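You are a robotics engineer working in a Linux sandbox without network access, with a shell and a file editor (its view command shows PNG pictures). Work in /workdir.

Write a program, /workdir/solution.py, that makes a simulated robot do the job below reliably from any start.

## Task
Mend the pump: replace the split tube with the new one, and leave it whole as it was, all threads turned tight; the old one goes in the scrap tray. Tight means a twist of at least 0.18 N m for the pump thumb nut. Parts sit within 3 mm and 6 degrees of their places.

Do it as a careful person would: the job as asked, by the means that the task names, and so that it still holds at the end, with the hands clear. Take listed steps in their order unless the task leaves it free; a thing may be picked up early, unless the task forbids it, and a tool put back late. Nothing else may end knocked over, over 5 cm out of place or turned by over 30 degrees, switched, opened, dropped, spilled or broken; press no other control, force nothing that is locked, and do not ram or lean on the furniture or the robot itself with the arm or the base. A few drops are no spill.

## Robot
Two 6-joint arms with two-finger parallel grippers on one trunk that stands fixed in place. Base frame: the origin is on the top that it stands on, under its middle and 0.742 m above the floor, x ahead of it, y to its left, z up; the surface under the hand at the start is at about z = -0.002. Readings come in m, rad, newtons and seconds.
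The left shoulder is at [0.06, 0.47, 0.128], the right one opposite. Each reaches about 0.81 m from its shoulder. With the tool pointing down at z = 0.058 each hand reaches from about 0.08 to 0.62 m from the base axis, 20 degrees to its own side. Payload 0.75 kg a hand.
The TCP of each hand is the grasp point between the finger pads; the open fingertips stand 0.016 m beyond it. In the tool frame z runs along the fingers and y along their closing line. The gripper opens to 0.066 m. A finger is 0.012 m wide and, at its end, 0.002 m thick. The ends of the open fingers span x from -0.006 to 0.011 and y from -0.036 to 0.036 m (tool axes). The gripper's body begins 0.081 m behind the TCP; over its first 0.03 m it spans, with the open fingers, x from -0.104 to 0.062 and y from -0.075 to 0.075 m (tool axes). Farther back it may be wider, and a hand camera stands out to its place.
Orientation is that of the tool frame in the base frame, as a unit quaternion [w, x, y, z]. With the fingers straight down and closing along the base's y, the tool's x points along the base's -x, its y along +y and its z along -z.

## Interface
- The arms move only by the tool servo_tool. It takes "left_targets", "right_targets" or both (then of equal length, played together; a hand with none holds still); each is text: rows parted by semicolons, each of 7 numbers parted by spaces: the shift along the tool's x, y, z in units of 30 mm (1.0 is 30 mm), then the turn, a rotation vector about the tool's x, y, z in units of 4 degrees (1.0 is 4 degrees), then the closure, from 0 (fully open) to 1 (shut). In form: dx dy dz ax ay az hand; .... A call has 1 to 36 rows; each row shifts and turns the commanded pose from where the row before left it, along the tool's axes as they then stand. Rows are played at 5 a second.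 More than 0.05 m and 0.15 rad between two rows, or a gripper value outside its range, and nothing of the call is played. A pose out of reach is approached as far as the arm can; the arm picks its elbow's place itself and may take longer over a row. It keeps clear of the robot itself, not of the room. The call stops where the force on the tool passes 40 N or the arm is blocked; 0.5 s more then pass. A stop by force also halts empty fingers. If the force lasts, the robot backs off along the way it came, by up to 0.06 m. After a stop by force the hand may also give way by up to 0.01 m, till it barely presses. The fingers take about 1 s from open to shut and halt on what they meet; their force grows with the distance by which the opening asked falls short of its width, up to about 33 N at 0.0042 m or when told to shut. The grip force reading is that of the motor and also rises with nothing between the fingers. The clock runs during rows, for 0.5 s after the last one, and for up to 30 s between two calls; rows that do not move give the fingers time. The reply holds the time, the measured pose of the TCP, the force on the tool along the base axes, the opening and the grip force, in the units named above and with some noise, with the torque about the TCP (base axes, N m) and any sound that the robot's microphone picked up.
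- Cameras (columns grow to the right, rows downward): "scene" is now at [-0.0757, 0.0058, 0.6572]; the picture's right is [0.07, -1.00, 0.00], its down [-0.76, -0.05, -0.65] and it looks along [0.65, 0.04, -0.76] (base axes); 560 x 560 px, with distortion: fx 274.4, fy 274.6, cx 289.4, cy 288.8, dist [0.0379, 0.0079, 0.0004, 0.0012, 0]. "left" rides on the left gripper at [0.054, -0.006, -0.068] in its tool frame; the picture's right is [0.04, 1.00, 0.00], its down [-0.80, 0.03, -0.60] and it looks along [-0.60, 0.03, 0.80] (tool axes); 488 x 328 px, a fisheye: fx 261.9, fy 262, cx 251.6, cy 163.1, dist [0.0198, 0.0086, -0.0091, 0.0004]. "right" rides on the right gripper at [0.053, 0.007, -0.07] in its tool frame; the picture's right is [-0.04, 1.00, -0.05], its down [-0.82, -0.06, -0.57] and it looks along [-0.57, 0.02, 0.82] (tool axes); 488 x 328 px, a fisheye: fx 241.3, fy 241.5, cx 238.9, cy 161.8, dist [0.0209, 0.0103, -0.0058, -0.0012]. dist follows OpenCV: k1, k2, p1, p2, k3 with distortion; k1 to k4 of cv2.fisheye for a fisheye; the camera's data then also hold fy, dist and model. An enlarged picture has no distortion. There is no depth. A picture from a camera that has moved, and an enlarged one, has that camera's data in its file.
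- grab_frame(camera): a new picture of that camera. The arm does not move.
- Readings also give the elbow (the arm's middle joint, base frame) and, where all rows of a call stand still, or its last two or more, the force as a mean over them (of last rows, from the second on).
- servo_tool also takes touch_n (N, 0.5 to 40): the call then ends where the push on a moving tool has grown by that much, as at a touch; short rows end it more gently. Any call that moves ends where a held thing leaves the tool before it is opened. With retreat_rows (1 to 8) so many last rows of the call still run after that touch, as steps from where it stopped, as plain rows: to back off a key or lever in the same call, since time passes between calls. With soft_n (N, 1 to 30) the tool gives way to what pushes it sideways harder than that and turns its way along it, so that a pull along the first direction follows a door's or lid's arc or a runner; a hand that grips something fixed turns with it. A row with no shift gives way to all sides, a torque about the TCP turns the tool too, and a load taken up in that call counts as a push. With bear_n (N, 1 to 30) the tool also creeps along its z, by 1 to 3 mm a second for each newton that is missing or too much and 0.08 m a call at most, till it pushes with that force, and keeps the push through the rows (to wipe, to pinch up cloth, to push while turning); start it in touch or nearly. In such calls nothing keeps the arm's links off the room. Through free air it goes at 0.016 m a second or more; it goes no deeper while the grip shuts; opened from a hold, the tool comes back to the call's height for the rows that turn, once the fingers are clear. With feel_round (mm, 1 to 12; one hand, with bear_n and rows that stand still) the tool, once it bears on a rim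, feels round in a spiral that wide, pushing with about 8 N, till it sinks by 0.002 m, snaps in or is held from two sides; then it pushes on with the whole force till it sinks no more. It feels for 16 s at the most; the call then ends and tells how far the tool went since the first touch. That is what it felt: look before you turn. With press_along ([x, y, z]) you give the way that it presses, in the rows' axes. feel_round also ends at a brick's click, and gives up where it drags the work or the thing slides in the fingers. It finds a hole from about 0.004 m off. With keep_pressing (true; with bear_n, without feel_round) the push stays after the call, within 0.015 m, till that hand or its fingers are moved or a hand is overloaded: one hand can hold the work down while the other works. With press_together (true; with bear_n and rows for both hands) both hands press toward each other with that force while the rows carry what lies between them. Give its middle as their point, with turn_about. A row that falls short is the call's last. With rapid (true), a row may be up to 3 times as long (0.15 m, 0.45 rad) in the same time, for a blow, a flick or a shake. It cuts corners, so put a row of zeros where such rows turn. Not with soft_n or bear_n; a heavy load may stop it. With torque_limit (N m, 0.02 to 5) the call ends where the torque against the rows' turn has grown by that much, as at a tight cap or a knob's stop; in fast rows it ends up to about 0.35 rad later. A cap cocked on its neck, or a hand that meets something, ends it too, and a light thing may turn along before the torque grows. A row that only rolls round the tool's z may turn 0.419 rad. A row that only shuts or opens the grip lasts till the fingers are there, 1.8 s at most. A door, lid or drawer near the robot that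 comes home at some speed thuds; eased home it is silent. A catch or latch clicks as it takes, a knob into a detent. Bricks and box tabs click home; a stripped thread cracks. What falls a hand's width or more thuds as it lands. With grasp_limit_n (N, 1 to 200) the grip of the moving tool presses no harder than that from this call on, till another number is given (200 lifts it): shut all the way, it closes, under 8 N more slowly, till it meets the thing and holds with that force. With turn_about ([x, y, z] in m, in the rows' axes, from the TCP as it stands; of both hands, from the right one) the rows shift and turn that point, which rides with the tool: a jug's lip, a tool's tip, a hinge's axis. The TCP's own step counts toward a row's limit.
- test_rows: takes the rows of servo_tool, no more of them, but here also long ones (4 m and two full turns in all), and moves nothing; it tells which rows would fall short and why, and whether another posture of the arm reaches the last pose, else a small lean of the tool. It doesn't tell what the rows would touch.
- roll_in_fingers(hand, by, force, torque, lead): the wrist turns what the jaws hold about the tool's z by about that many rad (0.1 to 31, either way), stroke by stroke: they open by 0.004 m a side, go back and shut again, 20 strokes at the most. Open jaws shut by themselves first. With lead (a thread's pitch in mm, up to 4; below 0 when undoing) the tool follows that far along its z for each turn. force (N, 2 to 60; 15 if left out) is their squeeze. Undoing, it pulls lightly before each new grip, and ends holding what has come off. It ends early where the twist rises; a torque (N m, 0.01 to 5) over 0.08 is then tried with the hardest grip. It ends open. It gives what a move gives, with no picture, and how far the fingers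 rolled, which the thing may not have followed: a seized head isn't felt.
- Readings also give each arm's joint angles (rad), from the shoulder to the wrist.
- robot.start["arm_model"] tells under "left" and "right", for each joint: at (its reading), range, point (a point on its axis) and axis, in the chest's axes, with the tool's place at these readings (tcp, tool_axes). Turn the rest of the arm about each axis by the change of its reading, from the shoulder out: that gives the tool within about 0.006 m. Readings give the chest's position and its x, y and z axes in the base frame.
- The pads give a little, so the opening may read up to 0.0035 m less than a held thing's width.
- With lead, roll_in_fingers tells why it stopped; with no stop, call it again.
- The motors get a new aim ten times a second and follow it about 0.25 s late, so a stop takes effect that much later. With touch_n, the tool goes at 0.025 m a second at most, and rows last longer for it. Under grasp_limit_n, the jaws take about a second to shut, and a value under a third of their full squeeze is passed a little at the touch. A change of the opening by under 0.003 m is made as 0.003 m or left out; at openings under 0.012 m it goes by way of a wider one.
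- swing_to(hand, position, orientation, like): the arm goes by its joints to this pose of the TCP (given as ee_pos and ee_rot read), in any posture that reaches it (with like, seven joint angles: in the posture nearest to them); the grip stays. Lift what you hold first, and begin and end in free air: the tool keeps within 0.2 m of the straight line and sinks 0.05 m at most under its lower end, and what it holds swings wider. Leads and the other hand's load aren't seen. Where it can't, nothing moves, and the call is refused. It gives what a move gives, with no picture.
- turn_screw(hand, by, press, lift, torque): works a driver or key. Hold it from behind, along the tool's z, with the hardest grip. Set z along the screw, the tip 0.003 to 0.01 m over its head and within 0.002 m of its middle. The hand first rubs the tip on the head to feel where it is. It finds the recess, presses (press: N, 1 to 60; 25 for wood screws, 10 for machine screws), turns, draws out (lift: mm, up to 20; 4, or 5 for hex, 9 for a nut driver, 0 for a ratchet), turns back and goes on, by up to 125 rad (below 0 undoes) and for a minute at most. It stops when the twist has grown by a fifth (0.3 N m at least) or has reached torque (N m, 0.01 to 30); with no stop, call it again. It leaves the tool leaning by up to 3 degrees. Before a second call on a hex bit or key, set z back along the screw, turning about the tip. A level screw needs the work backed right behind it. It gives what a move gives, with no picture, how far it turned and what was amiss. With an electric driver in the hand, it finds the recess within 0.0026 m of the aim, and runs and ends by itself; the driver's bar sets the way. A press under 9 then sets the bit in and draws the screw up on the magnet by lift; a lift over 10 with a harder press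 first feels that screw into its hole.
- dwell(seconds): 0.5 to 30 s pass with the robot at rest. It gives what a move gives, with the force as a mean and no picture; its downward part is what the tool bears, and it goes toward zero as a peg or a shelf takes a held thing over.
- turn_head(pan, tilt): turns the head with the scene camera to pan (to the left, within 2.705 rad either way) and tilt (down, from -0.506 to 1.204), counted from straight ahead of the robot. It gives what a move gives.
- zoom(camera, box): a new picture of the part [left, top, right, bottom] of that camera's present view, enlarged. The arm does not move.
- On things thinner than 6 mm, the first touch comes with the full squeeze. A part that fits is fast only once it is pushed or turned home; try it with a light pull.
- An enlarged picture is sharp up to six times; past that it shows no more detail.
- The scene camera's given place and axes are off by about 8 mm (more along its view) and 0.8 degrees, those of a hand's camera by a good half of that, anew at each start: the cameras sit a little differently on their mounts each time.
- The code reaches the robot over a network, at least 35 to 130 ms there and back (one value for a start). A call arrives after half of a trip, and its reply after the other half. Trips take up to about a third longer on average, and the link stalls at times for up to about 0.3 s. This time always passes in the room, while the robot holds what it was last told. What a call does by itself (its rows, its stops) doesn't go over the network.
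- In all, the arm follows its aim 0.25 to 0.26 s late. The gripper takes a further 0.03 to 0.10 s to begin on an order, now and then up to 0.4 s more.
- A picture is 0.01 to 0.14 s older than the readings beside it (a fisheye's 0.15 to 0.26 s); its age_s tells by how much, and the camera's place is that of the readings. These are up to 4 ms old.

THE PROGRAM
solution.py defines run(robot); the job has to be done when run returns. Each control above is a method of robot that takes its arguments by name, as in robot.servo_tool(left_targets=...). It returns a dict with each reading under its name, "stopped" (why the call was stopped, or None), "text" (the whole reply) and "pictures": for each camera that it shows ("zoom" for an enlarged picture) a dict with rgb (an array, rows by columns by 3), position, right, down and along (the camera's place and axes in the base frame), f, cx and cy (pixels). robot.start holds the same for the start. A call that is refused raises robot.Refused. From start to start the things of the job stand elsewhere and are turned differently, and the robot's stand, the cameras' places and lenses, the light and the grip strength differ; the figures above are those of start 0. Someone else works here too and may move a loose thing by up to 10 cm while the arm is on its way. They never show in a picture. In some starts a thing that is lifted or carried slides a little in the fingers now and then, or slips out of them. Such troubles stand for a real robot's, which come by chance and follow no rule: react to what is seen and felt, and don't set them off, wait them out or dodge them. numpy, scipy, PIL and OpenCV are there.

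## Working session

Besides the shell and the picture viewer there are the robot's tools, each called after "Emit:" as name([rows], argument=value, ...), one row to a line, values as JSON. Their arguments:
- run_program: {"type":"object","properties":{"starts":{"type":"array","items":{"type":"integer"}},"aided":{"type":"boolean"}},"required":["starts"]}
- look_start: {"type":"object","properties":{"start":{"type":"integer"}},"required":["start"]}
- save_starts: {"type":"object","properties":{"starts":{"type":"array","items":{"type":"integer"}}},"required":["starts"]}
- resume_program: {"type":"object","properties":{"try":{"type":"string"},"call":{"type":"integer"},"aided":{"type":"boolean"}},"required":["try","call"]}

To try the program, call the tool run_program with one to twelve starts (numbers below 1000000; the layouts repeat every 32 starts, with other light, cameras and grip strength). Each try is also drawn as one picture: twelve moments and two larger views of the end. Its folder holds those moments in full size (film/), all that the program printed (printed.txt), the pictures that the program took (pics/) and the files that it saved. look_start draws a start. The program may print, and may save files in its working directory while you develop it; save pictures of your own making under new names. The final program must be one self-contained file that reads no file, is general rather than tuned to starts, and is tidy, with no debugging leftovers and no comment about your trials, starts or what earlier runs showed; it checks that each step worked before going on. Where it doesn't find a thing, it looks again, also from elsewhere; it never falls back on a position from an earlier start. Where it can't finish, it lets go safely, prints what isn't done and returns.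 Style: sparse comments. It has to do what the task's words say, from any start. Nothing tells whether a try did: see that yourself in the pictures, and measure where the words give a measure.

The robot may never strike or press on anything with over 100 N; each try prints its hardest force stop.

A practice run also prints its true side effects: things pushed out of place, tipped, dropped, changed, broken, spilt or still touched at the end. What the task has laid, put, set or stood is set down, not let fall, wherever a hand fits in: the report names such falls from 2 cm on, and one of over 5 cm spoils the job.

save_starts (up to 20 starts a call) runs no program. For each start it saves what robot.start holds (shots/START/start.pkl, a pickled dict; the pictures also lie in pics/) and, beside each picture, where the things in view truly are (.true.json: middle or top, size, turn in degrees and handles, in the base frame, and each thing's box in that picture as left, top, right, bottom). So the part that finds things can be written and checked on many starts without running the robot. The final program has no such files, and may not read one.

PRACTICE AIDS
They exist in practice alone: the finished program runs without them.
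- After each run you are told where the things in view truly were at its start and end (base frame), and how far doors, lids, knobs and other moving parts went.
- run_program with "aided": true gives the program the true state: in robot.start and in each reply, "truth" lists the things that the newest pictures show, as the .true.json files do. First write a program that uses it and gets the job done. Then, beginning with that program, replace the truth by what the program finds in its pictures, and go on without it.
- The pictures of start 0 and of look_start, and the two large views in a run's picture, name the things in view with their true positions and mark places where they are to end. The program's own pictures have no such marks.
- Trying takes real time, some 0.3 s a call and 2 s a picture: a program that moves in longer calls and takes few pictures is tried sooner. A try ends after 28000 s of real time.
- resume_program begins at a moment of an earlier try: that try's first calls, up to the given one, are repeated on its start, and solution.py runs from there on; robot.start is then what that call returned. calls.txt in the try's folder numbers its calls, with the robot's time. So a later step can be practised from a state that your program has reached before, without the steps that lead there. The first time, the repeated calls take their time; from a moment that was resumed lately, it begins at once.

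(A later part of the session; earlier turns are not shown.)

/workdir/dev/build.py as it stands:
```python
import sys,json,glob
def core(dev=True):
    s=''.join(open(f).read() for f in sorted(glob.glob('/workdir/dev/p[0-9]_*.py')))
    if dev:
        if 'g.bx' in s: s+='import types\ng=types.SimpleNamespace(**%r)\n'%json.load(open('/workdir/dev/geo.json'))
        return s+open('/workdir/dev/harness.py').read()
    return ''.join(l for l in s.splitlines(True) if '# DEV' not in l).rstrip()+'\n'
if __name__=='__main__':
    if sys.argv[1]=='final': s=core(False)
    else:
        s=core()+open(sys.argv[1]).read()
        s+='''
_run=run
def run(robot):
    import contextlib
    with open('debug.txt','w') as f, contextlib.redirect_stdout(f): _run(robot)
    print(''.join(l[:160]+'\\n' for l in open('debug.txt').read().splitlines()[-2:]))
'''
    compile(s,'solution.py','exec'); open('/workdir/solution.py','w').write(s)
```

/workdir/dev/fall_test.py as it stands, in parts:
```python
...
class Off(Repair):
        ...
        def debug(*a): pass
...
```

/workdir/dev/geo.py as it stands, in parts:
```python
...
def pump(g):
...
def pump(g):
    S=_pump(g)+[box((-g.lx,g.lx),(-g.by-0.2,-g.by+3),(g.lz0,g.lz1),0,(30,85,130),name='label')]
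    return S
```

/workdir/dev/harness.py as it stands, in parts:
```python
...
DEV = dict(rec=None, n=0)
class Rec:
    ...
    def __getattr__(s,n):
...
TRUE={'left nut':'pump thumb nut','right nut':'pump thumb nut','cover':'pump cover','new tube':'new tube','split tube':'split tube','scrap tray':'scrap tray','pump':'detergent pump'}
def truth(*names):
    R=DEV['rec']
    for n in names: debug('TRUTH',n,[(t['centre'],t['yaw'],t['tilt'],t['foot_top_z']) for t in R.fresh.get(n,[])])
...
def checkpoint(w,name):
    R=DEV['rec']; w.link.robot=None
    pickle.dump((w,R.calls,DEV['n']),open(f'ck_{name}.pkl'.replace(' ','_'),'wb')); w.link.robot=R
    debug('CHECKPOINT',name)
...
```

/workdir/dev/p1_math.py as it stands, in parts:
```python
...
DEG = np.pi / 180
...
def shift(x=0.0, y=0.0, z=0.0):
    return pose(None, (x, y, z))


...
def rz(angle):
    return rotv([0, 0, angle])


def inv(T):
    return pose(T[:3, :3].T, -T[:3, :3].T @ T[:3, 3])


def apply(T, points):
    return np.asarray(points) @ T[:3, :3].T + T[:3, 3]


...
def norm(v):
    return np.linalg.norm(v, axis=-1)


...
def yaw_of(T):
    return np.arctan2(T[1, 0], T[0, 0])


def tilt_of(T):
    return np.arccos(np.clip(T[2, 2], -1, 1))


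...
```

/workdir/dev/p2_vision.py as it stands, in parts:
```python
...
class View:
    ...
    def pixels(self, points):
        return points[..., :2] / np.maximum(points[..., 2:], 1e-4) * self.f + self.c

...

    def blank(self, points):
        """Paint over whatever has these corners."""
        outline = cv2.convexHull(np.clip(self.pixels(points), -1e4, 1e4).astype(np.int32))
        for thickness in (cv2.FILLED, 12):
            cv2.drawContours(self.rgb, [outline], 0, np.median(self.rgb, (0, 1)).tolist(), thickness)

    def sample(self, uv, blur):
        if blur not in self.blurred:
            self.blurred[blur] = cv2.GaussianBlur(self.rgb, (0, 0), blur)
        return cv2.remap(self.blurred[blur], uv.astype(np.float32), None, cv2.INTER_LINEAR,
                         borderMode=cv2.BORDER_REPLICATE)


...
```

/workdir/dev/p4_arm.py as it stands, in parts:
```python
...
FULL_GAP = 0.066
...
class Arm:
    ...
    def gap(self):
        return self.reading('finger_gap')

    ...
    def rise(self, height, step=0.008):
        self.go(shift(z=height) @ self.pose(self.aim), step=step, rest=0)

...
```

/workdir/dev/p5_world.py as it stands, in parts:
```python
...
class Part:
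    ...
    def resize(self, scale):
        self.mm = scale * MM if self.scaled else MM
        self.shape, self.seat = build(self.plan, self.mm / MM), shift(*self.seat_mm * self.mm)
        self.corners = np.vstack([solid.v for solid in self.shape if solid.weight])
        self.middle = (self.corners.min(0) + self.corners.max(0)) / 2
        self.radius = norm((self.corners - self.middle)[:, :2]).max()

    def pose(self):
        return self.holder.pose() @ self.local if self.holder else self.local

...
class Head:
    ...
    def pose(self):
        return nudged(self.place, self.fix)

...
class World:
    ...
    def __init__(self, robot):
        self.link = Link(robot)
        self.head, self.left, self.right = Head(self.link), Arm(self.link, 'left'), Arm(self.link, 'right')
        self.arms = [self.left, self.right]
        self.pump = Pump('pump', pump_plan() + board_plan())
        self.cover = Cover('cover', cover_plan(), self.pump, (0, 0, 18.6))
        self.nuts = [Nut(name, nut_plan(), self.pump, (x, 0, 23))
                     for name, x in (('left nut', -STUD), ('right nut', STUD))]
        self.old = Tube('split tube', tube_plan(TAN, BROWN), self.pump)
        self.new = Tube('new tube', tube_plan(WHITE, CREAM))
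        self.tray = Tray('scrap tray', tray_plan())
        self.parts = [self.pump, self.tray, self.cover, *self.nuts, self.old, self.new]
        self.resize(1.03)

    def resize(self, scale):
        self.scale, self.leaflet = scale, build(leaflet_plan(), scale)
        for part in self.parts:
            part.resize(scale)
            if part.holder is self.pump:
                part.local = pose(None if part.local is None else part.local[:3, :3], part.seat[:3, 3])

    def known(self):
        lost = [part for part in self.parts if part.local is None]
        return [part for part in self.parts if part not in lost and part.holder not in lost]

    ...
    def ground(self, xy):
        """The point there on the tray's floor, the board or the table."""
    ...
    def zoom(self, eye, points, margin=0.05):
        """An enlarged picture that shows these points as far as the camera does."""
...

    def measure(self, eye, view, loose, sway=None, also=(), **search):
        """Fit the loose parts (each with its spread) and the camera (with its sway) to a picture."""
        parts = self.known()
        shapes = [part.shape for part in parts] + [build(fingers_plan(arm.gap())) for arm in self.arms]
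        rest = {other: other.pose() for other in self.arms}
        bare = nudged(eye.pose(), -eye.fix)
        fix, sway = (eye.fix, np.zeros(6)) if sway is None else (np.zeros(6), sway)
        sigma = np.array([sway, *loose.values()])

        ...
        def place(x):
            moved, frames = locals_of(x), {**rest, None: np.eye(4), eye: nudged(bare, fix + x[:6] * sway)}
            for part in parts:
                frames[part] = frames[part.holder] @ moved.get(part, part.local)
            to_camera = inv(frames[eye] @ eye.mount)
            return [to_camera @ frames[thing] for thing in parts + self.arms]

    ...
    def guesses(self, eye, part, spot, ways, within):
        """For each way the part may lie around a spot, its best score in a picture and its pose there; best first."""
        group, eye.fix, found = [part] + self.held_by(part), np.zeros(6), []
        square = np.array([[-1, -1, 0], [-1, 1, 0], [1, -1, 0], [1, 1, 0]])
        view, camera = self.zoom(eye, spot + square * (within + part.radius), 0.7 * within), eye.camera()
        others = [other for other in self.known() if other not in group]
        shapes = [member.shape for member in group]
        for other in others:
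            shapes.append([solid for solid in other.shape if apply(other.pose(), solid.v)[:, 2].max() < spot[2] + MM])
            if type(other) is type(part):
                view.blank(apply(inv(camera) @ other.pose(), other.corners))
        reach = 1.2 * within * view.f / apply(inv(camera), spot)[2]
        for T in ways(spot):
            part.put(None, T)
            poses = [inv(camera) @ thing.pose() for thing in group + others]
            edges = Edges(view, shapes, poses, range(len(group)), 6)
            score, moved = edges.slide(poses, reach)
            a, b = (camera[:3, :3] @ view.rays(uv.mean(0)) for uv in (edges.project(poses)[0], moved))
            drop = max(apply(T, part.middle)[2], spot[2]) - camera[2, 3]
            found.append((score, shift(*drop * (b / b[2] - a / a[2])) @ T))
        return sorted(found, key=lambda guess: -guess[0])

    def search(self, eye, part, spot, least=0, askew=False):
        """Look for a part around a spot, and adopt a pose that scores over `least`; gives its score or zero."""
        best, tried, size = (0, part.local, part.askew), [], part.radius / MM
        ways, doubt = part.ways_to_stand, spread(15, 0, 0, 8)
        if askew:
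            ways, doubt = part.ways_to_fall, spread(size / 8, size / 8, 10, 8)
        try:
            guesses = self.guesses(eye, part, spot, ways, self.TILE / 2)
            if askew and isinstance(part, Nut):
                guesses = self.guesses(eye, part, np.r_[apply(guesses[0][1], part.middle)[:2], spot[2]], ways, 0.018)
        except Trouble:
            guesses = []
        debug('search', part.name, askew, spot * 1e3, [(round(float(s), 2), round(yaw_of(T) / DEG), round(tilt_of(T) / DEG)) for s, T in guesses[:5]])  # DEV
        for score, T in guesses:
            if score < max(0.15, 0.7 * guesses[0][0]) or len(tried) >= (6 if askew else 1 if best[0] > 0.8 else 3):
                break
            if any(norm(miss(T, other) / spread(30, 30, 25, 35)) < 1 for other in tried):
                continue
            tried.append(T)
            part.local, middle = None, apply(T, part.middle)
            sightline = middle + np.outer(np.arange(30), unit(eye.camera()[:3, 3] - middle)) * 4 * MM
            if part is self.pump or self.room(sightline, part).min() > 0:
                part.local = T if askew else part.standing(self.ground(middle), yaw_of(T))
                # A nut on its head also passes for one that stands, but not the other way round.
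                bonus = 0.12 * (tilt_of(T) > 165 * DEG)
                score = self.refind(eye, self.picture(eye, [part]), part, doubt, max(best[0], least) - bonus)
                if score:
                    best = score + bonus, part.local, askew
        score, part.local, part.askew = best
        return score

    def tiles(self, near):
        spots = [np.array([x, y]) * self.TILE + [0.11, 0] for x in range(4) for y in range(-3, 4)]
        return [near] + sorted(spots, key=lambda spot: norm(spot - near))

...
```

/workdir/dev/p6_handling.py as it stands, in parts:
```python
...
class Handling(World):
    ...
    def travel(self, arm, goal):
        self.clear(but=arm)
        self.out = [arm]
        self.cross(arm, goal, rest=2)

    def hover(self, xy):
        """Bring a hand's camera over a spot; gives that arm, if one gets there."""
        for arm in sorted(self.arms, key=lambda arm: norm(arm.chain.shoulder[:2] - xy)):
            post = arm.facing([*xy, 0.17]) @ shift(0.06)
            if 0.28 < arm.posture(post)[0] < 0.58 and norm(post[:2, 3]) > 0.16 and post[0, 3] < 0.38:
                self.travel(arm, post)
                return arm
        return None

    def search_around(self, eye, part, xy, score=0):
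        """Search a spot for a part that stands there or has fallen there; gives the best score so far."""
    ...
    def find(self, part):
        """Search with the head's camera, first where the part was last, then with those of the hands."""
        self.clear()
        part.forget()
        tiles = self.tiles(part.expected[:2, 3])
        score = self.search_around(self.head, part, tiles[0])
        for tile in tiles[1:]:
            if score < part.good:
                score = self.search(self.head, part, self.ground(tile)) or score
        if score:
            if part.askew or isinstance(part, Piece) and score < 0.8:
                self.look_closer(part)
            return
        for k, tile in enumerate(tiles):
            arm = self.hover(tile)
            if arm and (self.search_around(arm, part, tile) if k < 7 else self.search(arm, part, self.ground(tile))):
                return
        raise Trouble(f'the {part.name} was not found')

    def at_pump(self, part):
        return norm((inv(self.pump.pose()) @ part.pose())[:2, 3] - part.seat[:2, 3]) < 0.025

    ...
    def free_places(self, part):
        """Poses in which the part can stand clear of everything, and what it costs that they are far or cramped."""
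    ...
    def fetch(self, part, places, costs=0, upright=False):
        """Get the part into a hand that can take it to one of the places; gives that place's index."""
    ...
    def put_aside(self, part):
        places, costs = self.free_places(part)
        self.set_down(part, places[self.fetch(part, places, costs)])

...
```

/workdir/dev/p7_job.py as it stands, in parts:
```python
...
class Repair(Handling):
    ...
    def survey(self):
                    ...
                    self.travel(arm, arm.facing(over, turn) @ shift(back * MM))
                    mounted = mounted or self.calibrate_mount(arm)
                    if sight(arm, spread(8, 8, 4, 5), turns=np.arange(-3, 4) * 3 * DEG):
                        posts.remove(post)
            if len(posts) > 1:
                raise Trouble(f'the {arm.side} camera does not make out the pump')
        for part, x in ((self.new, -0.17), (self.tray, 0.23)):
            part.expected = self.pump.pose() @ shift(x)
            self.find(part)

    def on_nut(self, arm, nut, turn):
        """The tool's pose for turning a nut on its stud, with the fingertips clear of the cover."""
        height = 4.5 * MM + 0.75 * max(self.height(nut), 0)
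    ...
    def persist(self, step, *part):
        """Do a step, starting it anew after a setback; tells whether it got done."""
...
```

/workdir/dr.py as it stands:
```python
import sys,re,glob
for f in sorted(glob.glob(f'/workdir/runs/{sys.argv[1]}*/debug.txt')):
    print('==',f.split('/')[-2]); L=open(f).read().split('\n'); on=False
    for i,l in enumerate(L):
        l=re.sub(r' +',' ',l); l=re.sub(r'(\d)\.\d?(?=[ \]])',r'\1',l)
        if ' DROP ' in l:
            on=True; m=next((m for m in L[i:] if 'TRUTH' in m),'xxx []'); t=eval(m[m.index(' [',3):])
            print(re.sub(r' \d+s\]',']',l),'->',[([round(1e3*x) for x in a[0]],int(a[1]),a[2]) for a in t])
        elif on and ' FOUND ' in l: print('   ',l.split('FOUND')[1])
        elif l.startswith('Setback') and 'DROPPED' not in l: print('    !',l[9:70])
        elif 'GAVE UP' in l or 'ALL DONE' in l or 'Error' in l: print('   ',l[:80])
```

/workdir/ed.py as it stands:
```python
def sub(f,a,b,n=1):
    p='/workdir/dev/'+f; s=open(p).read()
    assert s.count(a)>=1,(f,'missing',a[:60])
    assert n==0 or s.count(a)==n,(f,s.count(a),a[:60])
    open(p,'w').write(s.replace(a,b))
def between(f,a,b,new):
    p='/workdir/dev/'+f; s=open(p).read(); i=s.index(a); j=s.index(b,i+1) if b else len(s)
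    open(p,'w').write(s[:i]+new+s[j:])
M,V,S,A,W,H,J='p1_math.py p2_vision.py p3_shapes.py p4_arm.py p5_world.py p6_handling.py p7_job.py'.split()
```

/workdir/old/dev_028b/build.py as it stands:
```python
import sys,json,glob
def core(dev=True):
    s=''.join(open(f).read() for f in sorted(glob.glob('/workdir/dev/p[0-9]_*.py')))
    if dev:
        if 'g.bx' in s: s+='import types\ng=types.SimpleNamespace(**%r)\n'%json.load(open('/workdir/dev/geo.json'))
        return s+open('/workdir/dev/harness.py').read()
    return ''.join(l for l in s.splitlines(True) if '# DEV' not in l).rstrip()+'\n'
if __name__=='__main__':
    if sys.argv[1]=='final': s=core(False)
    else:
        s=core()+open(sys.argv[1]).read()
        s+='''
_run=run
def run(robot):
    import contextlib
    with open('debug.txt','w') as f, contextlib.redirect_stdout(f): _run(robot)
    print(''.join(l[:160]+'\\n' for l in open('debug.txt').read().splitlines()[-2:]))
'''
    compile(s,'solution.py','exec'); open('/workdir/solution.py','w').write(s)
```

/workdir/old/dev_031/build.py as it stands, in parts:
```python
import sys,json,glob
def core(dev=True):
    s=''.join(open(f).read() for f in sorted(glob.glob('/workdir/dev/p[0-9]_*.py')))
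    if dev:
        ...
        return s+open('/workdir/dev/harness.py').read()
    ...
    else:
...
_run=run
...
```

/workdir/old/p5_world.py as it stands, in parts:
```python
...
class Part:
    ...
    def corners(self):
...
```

```bash
cd /workdir && python3 - <<'E'
from ed import *
between(V,"    def blank(self, points):","    def sample(self",'''    def covered(self, *clouds):
        """The pixels of the things that have these corners, with a margin."""
        mask = np.zeros(self.rgb.shape[:2], np.uint8)
        for points in clouds:
            outline = cv2.convexHull(np.clip(self.pixels(points), -1e4, 1e4).astype(np.int32))
            for thickness in (cv2.FILLED, int(min(self.f / 90, 12))):
                cv2.drawContours(mask, [outline], 0, 1, thickness)
        return mask > 0

''')
sub(V,"int(min(self.f / 90, 12))","margin")
sub(V,'''def covered(self, *clouds):
        """The pixels of the things that have these corners, with a margin."""''','''def covered(self, clouds, margin):
        """The pixels of the things that have these corners."""''')
sub(V,"(cv2.FILLED, margin)","(cv2.FILLED, 2 * margin)")
sub(W,"                view.blank(apply(inv(camera) @ other.pose(), other.corners))\n",
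      "                view.rgb[self.covered(eye, view, [other], 6)] = np.median(view.rgb, (0, 1))\n")
sub(W,"    def measure(self, eye, view, loose",'''    def covered(self, eye, view, parts, margin):
        return view.covered([apply(inv(eye.camera()) @ part.pose(), part.corners) for part in parts], margin)

    def overview(self):
        """The head's picture of the whole work area, and the pixels of the known pieces in it."""
        self.head.fix = np.zeros(6)
        view = self.zoom(self.head, [(x, y, 0) for x in (0, 0.55) for y in (-0.42, 0.42)], 0)
        return view, self.covered(self.head, view, [part for part in self.known() if isinstance(part, Piece)], 2)

    def changes(self):
        """The spots where something unknown has turned up since the first overview, the largest first."""
        (first, taken_then), (view, taken) = self.first_view, self.overview()
        then, now = (cv2.GaussianBlur(v.rgb, (0, 0), 1.2) for v in (first, view))
        changed = norm(now - then * np.median((now + 10) / (np.abs(then) + 10), (0, 1))) > 22
        unsure = changed | taken_then | self.covered(self.head, view, [self.pump], 1)
        self.last_view = view, cv2.dilate(unsure.astype(np.uint8), np.ones((5, 5))) == 0
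        fresh = cv2.morphologyEx((changed & ~taken & ~taken_then).astype(np.uint8), cv2.MORPH_OPEN, np.ones((3, 3)))
        stats, middles = (v[1:] for v in cv2.connectedComponentsWithStats(cv2.dilate(fresh, np.ones((7, 7))))[2:])
        camera = self.head.camera()
        rays = view.rays(middles[[k for k in np.argsort(-stats[:, 4])[:2] if stats[k, 4] > 150]]) @ camera[:3, :3].T
        return list((camera[:3, 3] + rays * (0.02 - camera[2, 3]) / rays[:, 2:])[:, :2])

    def ruled_out(self, part, T):
        """Whether the last overview shows that the part does not lie like that."""
        if self.last_view is None or not isinstance(part, Piece):
            return False
        view, vacant = self.last_view
        points = np.vstack([solid.centre + 0.7 * (solid.v[::len(solid.v) // 8] - solid.centre) for solid in part.shape])
        uv = np.round(view.pixels(apply(inv(self.head.place) @ T, points))).astype(int)
        uv = uv[((uv >= 0) & (uv < view.size)).all(1)]
        return vacant[uv[:, 1], uv[:, 0]].sum() > 0.3 * len(points)

    def measure(self, eye, view, loose''')
sub(W,"        self.resize(1.03)\n","        self.first_view = self.last_view = None\n        self.resize(1.03)\n")
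sub(W,"        return sorted(found, key=lambda guess: -guess[0])","        return sorted([guess for guess in found if not self.ruled_out(part, guess[1])], key=lambda guess: -guess[0])")
sub(W,"            if askew and isinstance(part, Nut):\n","            if guesses and askew and isinstance(part, Nut):\n")
sub(W,"                if score:\n                    best = score + bonus","                if score and not self.ruled_out(part, part.pose()):\n                    best = score + bonus")
sub(H,"                self.travel(arm, post)\n","                arm.closure = 0.0\n                self.travel(arm, post)\n")
between(H,"        tiles = self.tiles(part.expected[:2, 3])","        if score:\n",'''        changes = self.changes() if self.first_view else []
        spots, score = [*changes, part.expected[:2, 3]], 0
        debug('changes', [spot * 1e3 for spot in spots])  # DEV
        for spot in spots:
            if score < 0.75:
                score = self.search_around(self.head, part, spot, score)
        tiles = self.tiles(spots[-1])
        for tile in tiles:
            if score < part.good:
                score = self.search(self.head, part, self.ground(tile)) or score
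''')
sub(H,"        for k, tile in enumerate(tiles):\n","        for k, tile in enumerate(spots + tiles):\n")
sub(W,"        return [near] + sorted(spots","        return sorted(spots")
sub(J,"            self.find(part)\n\n    def on_nut","            self.find(part)\n        self.first_view = self.overview()\n\n    def on_nut")
E
cat > dev/t15.py <<'E'
# drops in motion, over and over, with pictures for offline tests
import random
class Over(BaseException): pass
def trial(R):
    rng=random.Random(int(R.start['left_ee_pos'][0]*1e4+R.start['left_wrist_force'][0]*10)+SEED)
    w=Repair(R); S=dict(left=None,part=None,on=False,fails=0); servo=R.__getattr__('servo_tool')
    def servo2(**k):
        p=S['part']; arm=p and p.holder; key=f"{getattr(arm,'side','')}_targets"
        if S['on'] and S['left'] is not None and key in k:
            rows=k[key].split(';')
            if len(rows)>S['left']:
                n,S['left'],S['on']=S['left'],None,False; c='%.4f'%(1-(arm.gap()+0.012)/FULL_GAP)
                k[key]=';'.join(rows[:n]+[r.rsplit(' ',1)[0]+' '+c for r in rows[n:n+2]]+['0 0 0 0 0 0 '+c]*2)
                r=dict(servo(**k),stopped='DROPPED'); w.link.last=r; debug('DROP',p.name,'at',(inv(w.pump.pose())@p.pose())[:3,3]*1e3); S['fresh']=True; return r
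            S['left']-=len(rows)
        return servo(**k)
    R.servo_tool=servo2
    find,stock,tiles=Handling.find,Repair.take_stock,World.tiles
    def find2(s,p):
        try: find(s,p)
        except Trouble: debug('NOT FOUND',p.name); raise Over
        debug('FOUND',p.name,p.askew,apply(p.pose(),p.middle)*1e3,'yaw %.0f tilt %.0f'%(yaw_of(p.pose())/DEG,tilt_of(p.pose())/DEG)); truth(TRUE[p.name])
    def stock2(s,p):
        if S.pop('fresh',0):
            S['fails']=0; n=len(R.log); ck='drop%d'%R.calls; checkpoint(s,ck); s.overview(); truth(TRUE[p.name]); tr=R.fresh.get(TRUE[p.name]); c=p.pose()[:3,3]*[1,1,0]
            for d in ((-1,-1),(-1,1),(1,-1),(1,1)): s.zoom(s.head,np.array([c+[d[0]*a,d[1]*b,0.02] for a in(-.02,.2) for b in(-.02,.2)]),0)
            pickle.dump((ck,p.name,[r['pictures']['zoom'] for _,_,r in R.log[n:]],tr),open(f'case_{ck}.pkl','wb'))
        else:
            S['fails']+=1
            if S['fails']>2: raise Over
        stock(s,p)
    def shuttle(p):
        over=w.pump.pose()@p.seat
        if S['left'] is not None:
            turns=np.arange(12)*p.period if isinstance(p,Nut) else (0,)
            places=[over@pose(rz(t)) for t in turns]; place=places[w.fetch(p,places,upright=isinstance(p,Nut))]; arm=p.holder; back=arm.pose()
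            high=shift(z=(p.free+(18 if p is w.cover or isinstance(p,Nut) else 30))*p.mm)@place@inv(p.local)
            if w.at_pump(p) or rng.random()<.5:
                w.travel(arm,high)
                if p is w.old: goal=shift(*(w.tray.pose()-w.pump.pose())[:2,3]*.8)@high
                else:
                    places,costs=w.free_places(p); goal=shift(z=.03)@places[w.fetch(p,places,costs)]@inv(p.local)
                S['left']=rng.randint(1,7)
            else: goal=high; S['left']=rng.randint(2,9)
            S['on']=True; w.travel(arm,goal); S['left']=0; arm.rise(0.005)
        w.put_aside(p)
    ok=w.persist(w.survey); checkpoint(w,'s0')
    Handling.find,Repair.take_stock,World.tiles=find2,stock2,lambda s,n:tiles(s,n)[:3]
    try:
        for p in w.nuts: ok=ok and w.persist(w.take_off,p)
        for p in [getattr(w,n) if isinstance(n,str) else w.nuts[n] for n in ORDER]:
            S.update(part=p,left=99,on=False)
            if ok: debug('STEP shuttle',p.name); ok=w.persist(shuttle,p)
            del R.log[1:]
    except Over: ok=False
    debug('ALL DONE' if ok else 'GAVE UP')
SEED=1; ORDER=['cover','cover','cover','new','old','cover','new',0]
E
python3 dev/build.py dev/t15.py && grep -n "blank\|tiles(" dev/p*.py
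```

```text
dev/p5_world.py:348:    def tiles(self, near):
dev/p6_handling.py:65:        tiles = self.tiles(spots[-1])
```

Emit:
run_program(starts=[252,253,254,255,240,243,246,249], aided=true)

```text
start 252: the program ran to its end; ended at 487 s after 382 calls; force stops 0; side effects: none; picture: runs/039_start252/film.png
truly, at the start (base frame, m): pump rotor middle [0.273, 0.044, 0.065], turned -84.0 degrees; new tube middle [0.282, 0.22, 0.02], turned -16.0 degrees; pump cover middle [0.268, 0.043, 0.084], turned -84.0 degrees; pump thumb nut middle [0.263, 0.095, 0.088], turned -114.0 degrees; pump thumb nut middle [0.274, -0.008, 0.086], turned -84.0 degrees; split tube middle [0.252, 0.041, 0.071], turned -84.0 degrees; scrap tray top [0.317, -0.197, 0.009], turned 96.0 degrees; detergent pump middle [0.268, 0.043, 0.05], turned -84.0 degrees; scrap tray middle [0.317, -0.197, 0.018], turned 96.0 degrees; detergent pump board middle [0.287, 0.045, 0.005], turned -84.0 degrees; detergent pump leaflet middle [0.553, 0.053, 0.127], turned -84.0 degrees
truly, at the end (base frame, m): pump rotor middle [0.272, 0.044, 0.065], turned -84.0 degrees; new tube middle [0.282, 0.22, 0.02], turned -16.0 degrees; pump cover middle [0.262, 0.045, 0.103], turned -84.0 degrees; pump thumb nut middle [0.191, 0.153, 0.012], turned 9.0 degrees; pump thumb nut middle [0.28, -0.069, 0.012], turned -39.0 degrees; split tube middle [0.252, 0.042, 0.071], turned -84.0 degrees; scrap tray top [0.317, -0.197, 0.009], turned 96.0 degrees; scrap tray middle [0.317, -0.197, 0.018], turned 96.0 degrees; detergent pump middle [0.268, 0.044, 0.05], turned -84.0 degrees; detergent pump board middle [0.287, 0.045, 0.005], turned -84.0 degrees; detergent pump leaflet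 middle [0.553, 0.053, 0.127], turned -84.0 degrees
[382 487s] GAVE UP
[382 487s] real time 844 cpu 54

start 253: the program ran to its end; ended at 828 s after 726 calls; force stops 0; side effects: pump tube old was dropped, not set down; picture: runs/039_start253/film.png
truly, at the start (base frame, m): pump rotor middle [0.201, -0.043, 0.069], turned -77.0 degrees; new tube middle [0.214, 0.155, 0.024], turned -14.0 degrees; pump cover middle [0.197, -0.044, 0.089], turned -77.0 degrees; pump thumb nut middle [0.185, 0.006, 0.091], turned -154.0 degrees; pump thumb nut middle [0.209, -0.095, 0.091], turned 6.0 degrees; split tube middle [0.181, -0.048, 0.075], turned -77.0 degrees; scrap tray top [0.248, -0.289, 0.013], turned 98.0 degrees; detergent pump middle [0.197, -0.044, 0.054], turned -77.0 degrees; detergent pump board middle [0.215, -0.04, 0.009], turned -77.0 degrees; detergent pump leaflet middle [0.493, -0.1, 0.131], turned -76.0 degrees; scrap tray middle [0.248, -0.289, 0.022], turned 98.0 degrees
truly, at the end (base frame, m): pump rotor middle [0.201, -0.044, 0.069], turned -77.0 degrees; new tube middle [0.149, 0.133, 0.024], turned -77.0 degrees; pump cover middle [0.055, -0.175, 0.008], turned -77.0 degrees; pump thumb nut middle [0.17, 0.062, 0.016], turned -26.0 degrees; pump thumb nut middle [0.234, -0.148, 0.016], turned -163.0 degrees; split tube middle [0.205, -0.144, 0.032], turned 75.0 degrees; scrap tray top [0.248, -0.289, 0.013], turned 97.0 degrees; scrap tray middle [0.248, -0.289, 0.022], turned 97.0 degrees; detergent pump leaflet middle [0.493, -0.1, 0.131], turned -76.0 degrees; detergent pump middle [0.197, -0.045, 0.054], turned -77.0 degrees; detergent pump board middle [0.215, -0.04, 0.009], turned -77.0 degrees
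[726 828s] GAVE UP
[726 828s] real time 1436 cpu 229

start 254: the program ran to its end; ended at 701 s after 665 calls; force stops 0; side effects: none; picture: runs/039_start254/film.png
truly, at the start (base frame, m): pump rotor middle [0.207, -0.021, 0.068], turned -79.0 degrees; new tube middle [0.246, 0.21, 0.021], turned 37.0 degrees; pump cover middle [0.202, -0.022, 0.089], turned -79.0 degrees; pump thumb nut middle [0.192, 0.032, 0.092], turned 177.0 degrees; pump thumb nut middle [0.213, -0.076, 0.092], turned -162.0 degrees; split tube middle [0.185, -0.025, 0.075], turned -79.0 degrees; scrap tray top [0.247, -0.271, 0.009], turned 100.0 degrees; detergent pump leaflet middle [0.479, -0.009, 0.126], turned -83.0 degrees; detergent pump middle [0.203, -0.022, 0.052], turned -79.0 degrees; scrap tray middle [0.247, -0.271, 0.017], turned 100.0 degrees; detergent pump board middle [0.222, -0.019, 0.005], turned -79.0 degrees
truly, at the end (base frame, m): pump rotor middle [0.207, -0.022, 0.068], turned -79.0 degrees; new tube middle [0.192, 0.208, 0.021], turned -80.0 degrees; pump cover middle [0.052, -0.17, 0.003], turned -79.0 degrees; pump thumb nut middle [0.203, 0.104, 0.012], turned -49.0 degrees; pump thumb nut middle [0.188, -0.146, 0.012], turned -65.0 degrees; split tube middle [0.185, -0.025, 0.08], turned -79.0 degrees; scrap tray top [0.247, -0.271, 0.009], turned 100.0 degrees; scrap tray middle [0.247, -0.271, 0.017], turned 100.0 degrees; detergent pump middle [0.202, -0.023, 0.052], turned -79.0 degrees; detergent pump board middle [0.222, -0.018, 0.005], turned -79.0 degrees; detergent pump leaflet middle [0.479, -0.009, 0.126], turned -83.0 degrees
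[665 701s] GAVE UP
[665 701s] real time 1158 cpu 88

start 255: the program ran to its end; ended at 799 s after 779 calls; force stops 0; side effects: none; picture: runs/039_start255/film.png
truly, at the start (base frame, m): pump rotor middle [0.311, -0.063, 0.073], turned -87.0 degrees; new tube middle [0.399, 0.12, 0.025], turned -85.0 degrees; pump cover middle [0.306, -0.064, 0.094], turned -87.0 degrees; pump thumb nut middle [0.304, -0.008, 0.097], turned -151.0 degrees; pump thumb nut middle [0.31, -0.119, 0.099], turned -32.0 degrees; split tube middle [0.289, -0.065, 0.08], turned -87.0 degrees; scrap tray top [0.343, -0.313, 0.014], turned 176.0 degrees; detergent pump middle [0.307, -0.064, 0.057], turned -87.0 degrees; detergent pump board middle [0.327, -0.062, 0.01], turned -87.0 degrees; scrap tray middle [0.343, -0.313, 0.022], turned 176.0 degrees; detergent pump leaflet middle [0.58, -0.053, 0.13], turned -84.0 degrees
truly, at the end (base frame, m): pump rotor middle [0.311, -0.064, 0.073], turned -87.0 degrees; new tube middle [0.329, 0.097, 0.017], turned 90.0 degrees; pump cover middle [0.143, -0.222, 0.008], turned -87.0 degrees; pump thumb nut middle [0.158, -0.102, 0.005], turned -40.0 degrees; pump thumb nut middle [0.369, -0.186, 0.017], turned 154.0 degrees; split tube middle [0.289, -0.065, 0.08], turned -87.0 degrees; scrap tray top [0.346, -0.324, 0.014], turned 180.0 degrees; scrap tray middle [0.346, -0.324, 0.022], turned 180.0 degrees; detergent pump middle [0.307, -0.064, 0.057], turned -87.0 degrees; detergent pump board middle [0.327, -0.062, 0.01], turned -87.0 degrees; detergent pump leaflet middle [0.58, -0.053, 0.13], turned -84.0 degrees
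[779 798s] GAVE UP
[779 798s] real time 1456 cpu 223

start 240: the program ran to its end; ended at 773 s after 661 calls; force stops 0; side effects: none; picture: runs/039_start240/film.png
truly, at the start (base frame, m): pump rotor middle [0.177, -0.004, 0.071], turned -80.0 degrees; new tube middle [0.197, 0.193, 0.025], turned 57.0 degrees; pump cover middle [0.172, -0.005, 0.091], turned -80.0 degrees; pump thumb nut middle [0.163, 0.047, 0.093], turned -80.0 degrees; pump thumb nut middle [0.181, -0.058, 0.093], turned -80.0 degrees; split tube middle [0.156, -0.008, 0.078], turned -80.0 degrees; scrap tray top [0.226, -0.266, 0.014], turned 102.0 degrees; detergent pump leaflet middle [0.46, -0.04, 0.131], turned -78.0 degrees; scrap tray middle [0.226, -0.266, 0.023], turned 102.0 degrees; detergent pump middle [0.172, -0.005, 0.056], turned -80.0 degrees; detergent pump board middle [0.191, -0.002, 0.01], turned -80.0 degrees
truly, at the end (base frame, m): pump rotor middle [0.177, -0.005, 0.071], turned -80.0 degrees; new tube middle [0.164, 0.12, 0.018], turned 88.0 degrees; pump cover middle [0.042, -0.173, 0.009], turned -79.0 degrees; pump thumb nut middle [0.167, 0.116, 0.017], turned 63.0 degrees; pump thumb nut middle [0.199, -0.116, 0.017], turned 101.0 degrees; split tube middle [0.156, -0.008, 0.078], turned -80.0 degrees; scrap tray top [0.229, -0.28, 0.014], turned 109.0 degrees; scrap tray middle [0.229, -0.28, 0.023], turned 109.0 degrees; detergent pump leaflet middle [0.46, -0.04, 0.131], turned -78.0 degrees; detergent pump middle [0.173, -0.005, 0.056], turned -80.0 degrees; detergent pump board middle [0.191, -0.002, 0.01], turned -80.0 degrees
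[661 773s] GAVE UP
[661 773s] real time 1306 cpu 183

start 243: the program ran to its end; ended at 530 s after 380 calls; force stops 0; side effects: none; picture: runs/039_start243/film.png
truly, at the start (base frame, m): pump rotor middle [0.271, -0.034, 0.064], turned -79.0 degrees; new tube middle [0.217, 0.14, 0.02], turned -162.0 degrees; pump cover middle [0.266, -0.035, 0.084], turned -79.0 degrees; pump thumb nut middle [0.257, 0.016, 0.086], turned -79.0 degrees; pump thumb nut middle [0.276, -0.086, 0.086], turned -79.0 degrees; split tube middle [0.25, -0.038, 0.071], turned -79.0 degrees; scrap tray top [0.319, -0.276, 0.009], turned 100.0 degrees; scrap tray middle [0.319, -0.276, 0.017], turned 100.0 degrees; detergent pump middle [0.266, -0.035, 0.049], turned -79.0 degrees; detergent pump leaflet middle [0.542, 0.061, 0.126], turned -79.0 degrees; detergent pump board middle [0.285, -0.032, 0.005], turned -79.0 degrees
truly, at the end (base frame, m): pump rotor middle [0.275, -0.034, 0.069], turned -80.0 degrees; new tube middle [0.217, 0.14, 0.02], turned -162.0 degrees; pump cover middle [0.254, -0.046, 0.112], turned -79.0 degrees; pump thumb nut middle [0.309, 0.084, 0.012], turned 26.0 degrees; pump thumb nut middle [0.28, -0.149, 0.012], turned 72.0 degrees; split tube middle [0.256, -0.036, 0.083], turned -78.0 degrees; scrap tray top [0.319, -0.276, 0.009], turned 100.0 degrees; scrap tray middle [0.319, -0.276, 0.017], turned 100.0 degrees; detergent pump middle [0.27, -0.035, 0.055], turned -80.0 degrees; detergent pump board middle [0.285, -0.032, 0.005], turned -79.0 degrees; detergent pump leaflet middle [0.542, 0.061, 0.126], turned -79.0 degrees
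[380 529s] GAVE UP
[380 529s] real time 870 cpu 40

start 246: the program ran to its end; ended at 412 s after 348 calls; force stops 0; side effects: none; picture: runs/039_start246/film.png
truly, at the start (base frame, m): pump rotor middle [0.194, -0.042, 0.073], turned -78.0 degrees; new tube middle [0.22, 0.136, 0.026], turned 34.0 degrees; pump cover middle [0.189, -0.043, 0.094], turned -78.0 degrees; pump thumb nut middle [0.178, 0.01, 0.096], turned -78.0 degrees; pump thumb nut middle [0.201, -0.097, 0.098], turned -49.0 degrees; split tube middle [0.172, -0.047, 0.08], turned -78.0 degrees; scrap tray top [0.234, -0.293, 0.014], turned 100.0 degrees; detergent pump leaflet middle [0.458, 0.038, 0.131], turned -78.0 degrees; detergent pump middle [0.189, -0.043, 0.057], turned -78.0 degrees; detergent pump board middle [0.208, -0.039, 0.01], turned -78.0 degrees; scrap tray middle [0.234, -0.293, 0.022], turned 100.0 degrees
truly, at the end (base frame, m): pump rotor middle [0.193, -0.043, 0.073], turned -78.0 degrees; new tube middle [0.22, 0.136, 0.026], turned 34.0 degrees; pump cover middle [0.188, -0.044, 0.094], turned -77.0 degrees; pump thumb nut middle [0.118, 0.147, 0.017], turned -17.0 degrees; pump thumb nut middle [0.24, -0.164, 0.017], turned 148.0 degrees; split tube middle [0.171, -0.047, 0.08], turned -78.0 degrees; scrap tray top [0.234, -0.293, 0.014], turned 100.0 degrees; scrap tray middle [0.234, -0.293, 0.022], turned 100.0 degrees; detergent pump middle [0.189, -0.044, 0.057], turned -78.0 degrees; detergent pump board middle [0.208, -0.039, 0.01], turned -78.0 degrees; detergent pump leaflet middle [0.458, 0.038, 0.131], turned -78.0 degrees
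[348 412s] GAVE UP
[348 412s] real time 783 cpu 56

start 249: the program ran to its end; ended at 643 s after 520 calls; force stops 0; side effects: none; picture: runs/039_start249/film.png
truly, at the start (base frame, m): pump rotor middle [0.369, -0.01, 0.068], turned -83.0 degrees; new tube middle [0.344, 0.152, 0.023], turned -60.0 degrees; pump cover middle [0.364, -0.01, 0.088], turned -83.0 degrees; pump thumb nut middle [0.358, 0.041, 0.09], turned -146.0 degrees; pump thumb nut middle [0.371, -0.062, 0.09], turned -117.0 degrees; split tube middle [0.348, -0.012, 0.074], turned -83.0 degrees; scrap tray top [0.414, -0.244, 0.012], turned 177.0 degrees; detergent pump middle [0.364, -0.01, 0.053], turned -83.0 degrees; scrap tray middle [0.414, -0.244, 0.021], turned 177.0 degrees; detergent pump board middle [0.383, -0.008, 0.008], turned -83.0 degrees; detergent pump leaflet middle [0.638, 0.006, 0.13], turned -81.0 degrees
truly, at the end (base frame, m): pump rotor middle [0.368, -0.011, 0.068], turned -83.0 degrees; new tube middle [0.35, 0.0, 0.1], turned -84.0 degrees; pump cover middle [0.171, -0.098, 0.007], turned -83.0 degrees; pump thumb nut middle [0.231, 0.043, 0.004], turned 23.0 degrees; pump thumb nut middle [0.257, -0.147, 0.004], turned 25.0 degrees; split tube middle [0.347, -0.013, 0.074], turned -83.0 degrees; scrap tray top [0.414, -0.244, 0.012], turned 177.0 degrees; scrap tray middle [0.414, -0.244, 0.021], turned 177.0 degrees; detergent pump middle [0.364, -0.011, 0.053], turned -83.0 degrees; detergent pump board middle [0.383, -0.008, 0.008], turned -83.0 degrees
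[520 643s] GAVE UP
[520 643s] real time 1013 cpu 79
```

```bash
cd /workdir && cp old/final_036.py solution.py && sed -i "s/elif on and ' FOUND ' in l: print('   ',l.split('FOUND')\[1\])/elif on and ' FOUND ' in l: print('   ','NOT'*('NOT F' in l),l.split('FOUND')[1])/" dr.py && python3 dr.py 039 | cut -c1-130
```

```text
== 039_start240
[221] DROP cover at [ 147 -163 31 ] -> [([51, -169, 15], -80, 7)]
      cover True [ 53 -169 16] yaw -80 tilt 7
[280] DROP cover at [ 1 -5 51] -> [([127, -161, 20], -76, 0)]
      cover True [ 129 -161 22] yaw -77 tilt 0
[364] DROP cover at [-0 0 56 ] -> [([78, -149, 18], -106, 8)]
      cover False [ 84 -150 12] yaw -108 tilt 0
[422] DROP new tube at [-153 34 59] -> [([164, 120, 18], 88, 165)]
      new tube True [169 120 47] yaw -92 tilt 14
    ! the grip missed the new tube.
      new tube True [169 120 45] yaw -92 tilt 14
    ! the grip missed the new tube.
      new tube True [170 120 47] yaw -92 tilt 14
    ! the grip missed the new tube.
    [661 773s] GAVE UP
== 039_start243
[212] DROP cover at [ 101 -156 31] -> [([159, -143, 11], -79, 9)]
      cover True [ 155 -139 12] yaw -79 tilt 9
[286] DROP cover at [ 37 -58 54] -> [([170, -124, 15], -82, 15)]
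      cover True [ 167 -121 16] yaw -82 tilt 15
[369] DROP cover at [ 49 -78 53] -> [([254, -46, 112], -79, 9)]
    ! matmul: Input operand 1 does not have enough dimensions (has 
    ! matmul: Input operand 1 does not have enough dimensions (has 
    ! matmul: Input operand 1 does not have enough dimensions (has 
    [380 529s] GAVE UP
== 039_start246
[201] DROP cover at [ 32 -54 53] -> [([188, -44, 94], -77, 0)]
      cover True [541 559 34 ] yaw -71 tilt 16
    ! the cover is out of reach.
      cover True [528 553 37] yaw -75 tilt 10
    ! the cover is out of reach.
      cover True [523 537 72 ] yaw -83 tilt 32
    ! the cover is out of reach.
    [348 412s] GAVE UP
== 039_start249
[197] DROP cover at [ 72 -220 55] -> [([214, -71, 15], -83, 7)]
      cover True [216 -69 17] yaw -83 tilt 7
[285] DROP cover at [ 28 -92 61] -> [([219, -69, 15], -83, 7)]
      cover True [221 -67 18] yaw -83 tilt 7
[374] DROP cover at [ 50 -145 58] -> [([169, -110, 7], -91, 0)]
      cover False [ 172 -107 11] yaw -90 tilt 0
      right nut False [ 261 -144 9] yaw 131 tilt 0
[477] DROP new tube at [-3 1 52] -> [([350, 0, 100], -84, 9)]
    ! the new tube is not where it was.
    ! the new tube is not where it was.
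    ! the new tube is not where it was.
    [520 643s] GAVE UP
== 039_start252
[222] DROP cover at [-143 -166 55] -> [([137, 127, 16], -74, 16)]
      cover True [133 123 19] yaw -74 tilt 16
[284] DROP cover at [-41 -53 55] -> [([262, 45, 103], -84, 7)]
      cover True [ 554 -572 39] yaw -47 tilt 20
    ! the cover is not where it was.
    NOT  cover
    [382 487s] GAVE UP
== 039_start253
[210] DROP cover at [ 101 -166 28] -> [([85, -153, 15], -77, 8)]
      cover True [ 84 -152 18] yaw -77 tilt 9
[269] DROP cover at [ 66 -116 53] -> [([94, -207, 15], -86, 7)]
      cover True [ 93 -205 18] yaw -86 tilt 7
    ! the cover is not where it was.
      cover False [ 51 -174 13] yaw -82 tilt 0
[360] DROP cover at [ 53 -87 60 ] -> [([74, -162, 14], -76, 7)]
      cover True [ 72 -160 18] yaw -76 tilt 7
[420] DROP new tube at [-179 17 57] -> [([163, 63, 24], -79, 0)]
      new tube False [159 62 30] yaw -79 tilt 0
[485] DROP split tube at [194 -6 49] -> [([205, -144, 32], 75, 135)]
      split tube True [ 202 -157 51] yaw -104 tilt 45
    ! the split tube is out of reach.
      split tube True [ 203 -157 52] yaw -104 tilt 45
    ! the split tube is out of reach.
      split tube True [ 202 -157 52] yaw -104 tilt 45
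    ! the split tube is out of reach.
    [726 828s] GAVE UP
== 039_start254
[223] DROP cover at [ 70 -98 57] -> [([89, -150, 15], -91, 14)]
      scrap tray False [ 247 -273 22] yaw -80 tilt 0
      cover True [ 89 -153 18 ] yaw -91 tilt 14
[335] DROP cover at [ 22 -30 64] -> [([98, -109, 15], -75, 14)]
      scrap tray False [ 243 -269 22] yaw -79 tilt 0
      cover True [ 97 -111 18] yaw -75 tilt 14
[431] DROP cover at [ 101 -148 61] -> [([53, -172, 3], -73, 0)]
      scrap tray False [ 243 -269 22] yaw -79 tilt 0
      cover True [ 53 -174 6] yaw -73 tilt 1
[506] DROP new tube at [-210 68 60] -> [([246, 204, 21], 32, 0)]
      scrap tray False [ 243 -269 22] yaw -79 tilt 0
      new tube False [243 199 26] yaw 32 tilt 0
    ! the split tube is not where it was.
      scrap tray False [ 243 -269 22] yaw -79 tilt 0
    ! the grip missed the split tube.
      scrap tray False [ 243 -269 22] yaw -79 tilt 0
    ! the grip missed the split tube.
    [665 701s] GAVE UP
== 039_start255
[213] DROP cover at [ 86 -95 61] -> [([197, -196, 19], -80, 11)]
      cover True [ 195 -200 22 ] yaw -81 tilt 11
    ! the right arm stopped: stopped in row 11 (right hand): the he
      cover True [ 237 -190 53] yaw -88 tilt 28
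[370] DROP cover at [ 2 -0 60] -> [([300, -73, 115], -87, 7)]
      cover True [300 -79 117] yaw -88 tilt 7
[448] DROP cover at [ 144 -172 34] -> [([179, -190, 16], -87, 9)]
      cover True [ 177 -193 19] yaw -88 tilt 9
[517] DROP new tube at [-24 16 61] -> [([329, 97, 17], 90, 165)]
      new tube True [225 -44 116] yaw -84 tilt 45
    ! the new tube is not where it was.
      new tube True [232 -44 98] yaw -84 tilt 42
    ! the new tube is not where it was.
      new tube True [231 -44 98] yaw -84 tilt 42
    ! the new tube is not where it was.
    [779 798s] GAVE UP
```

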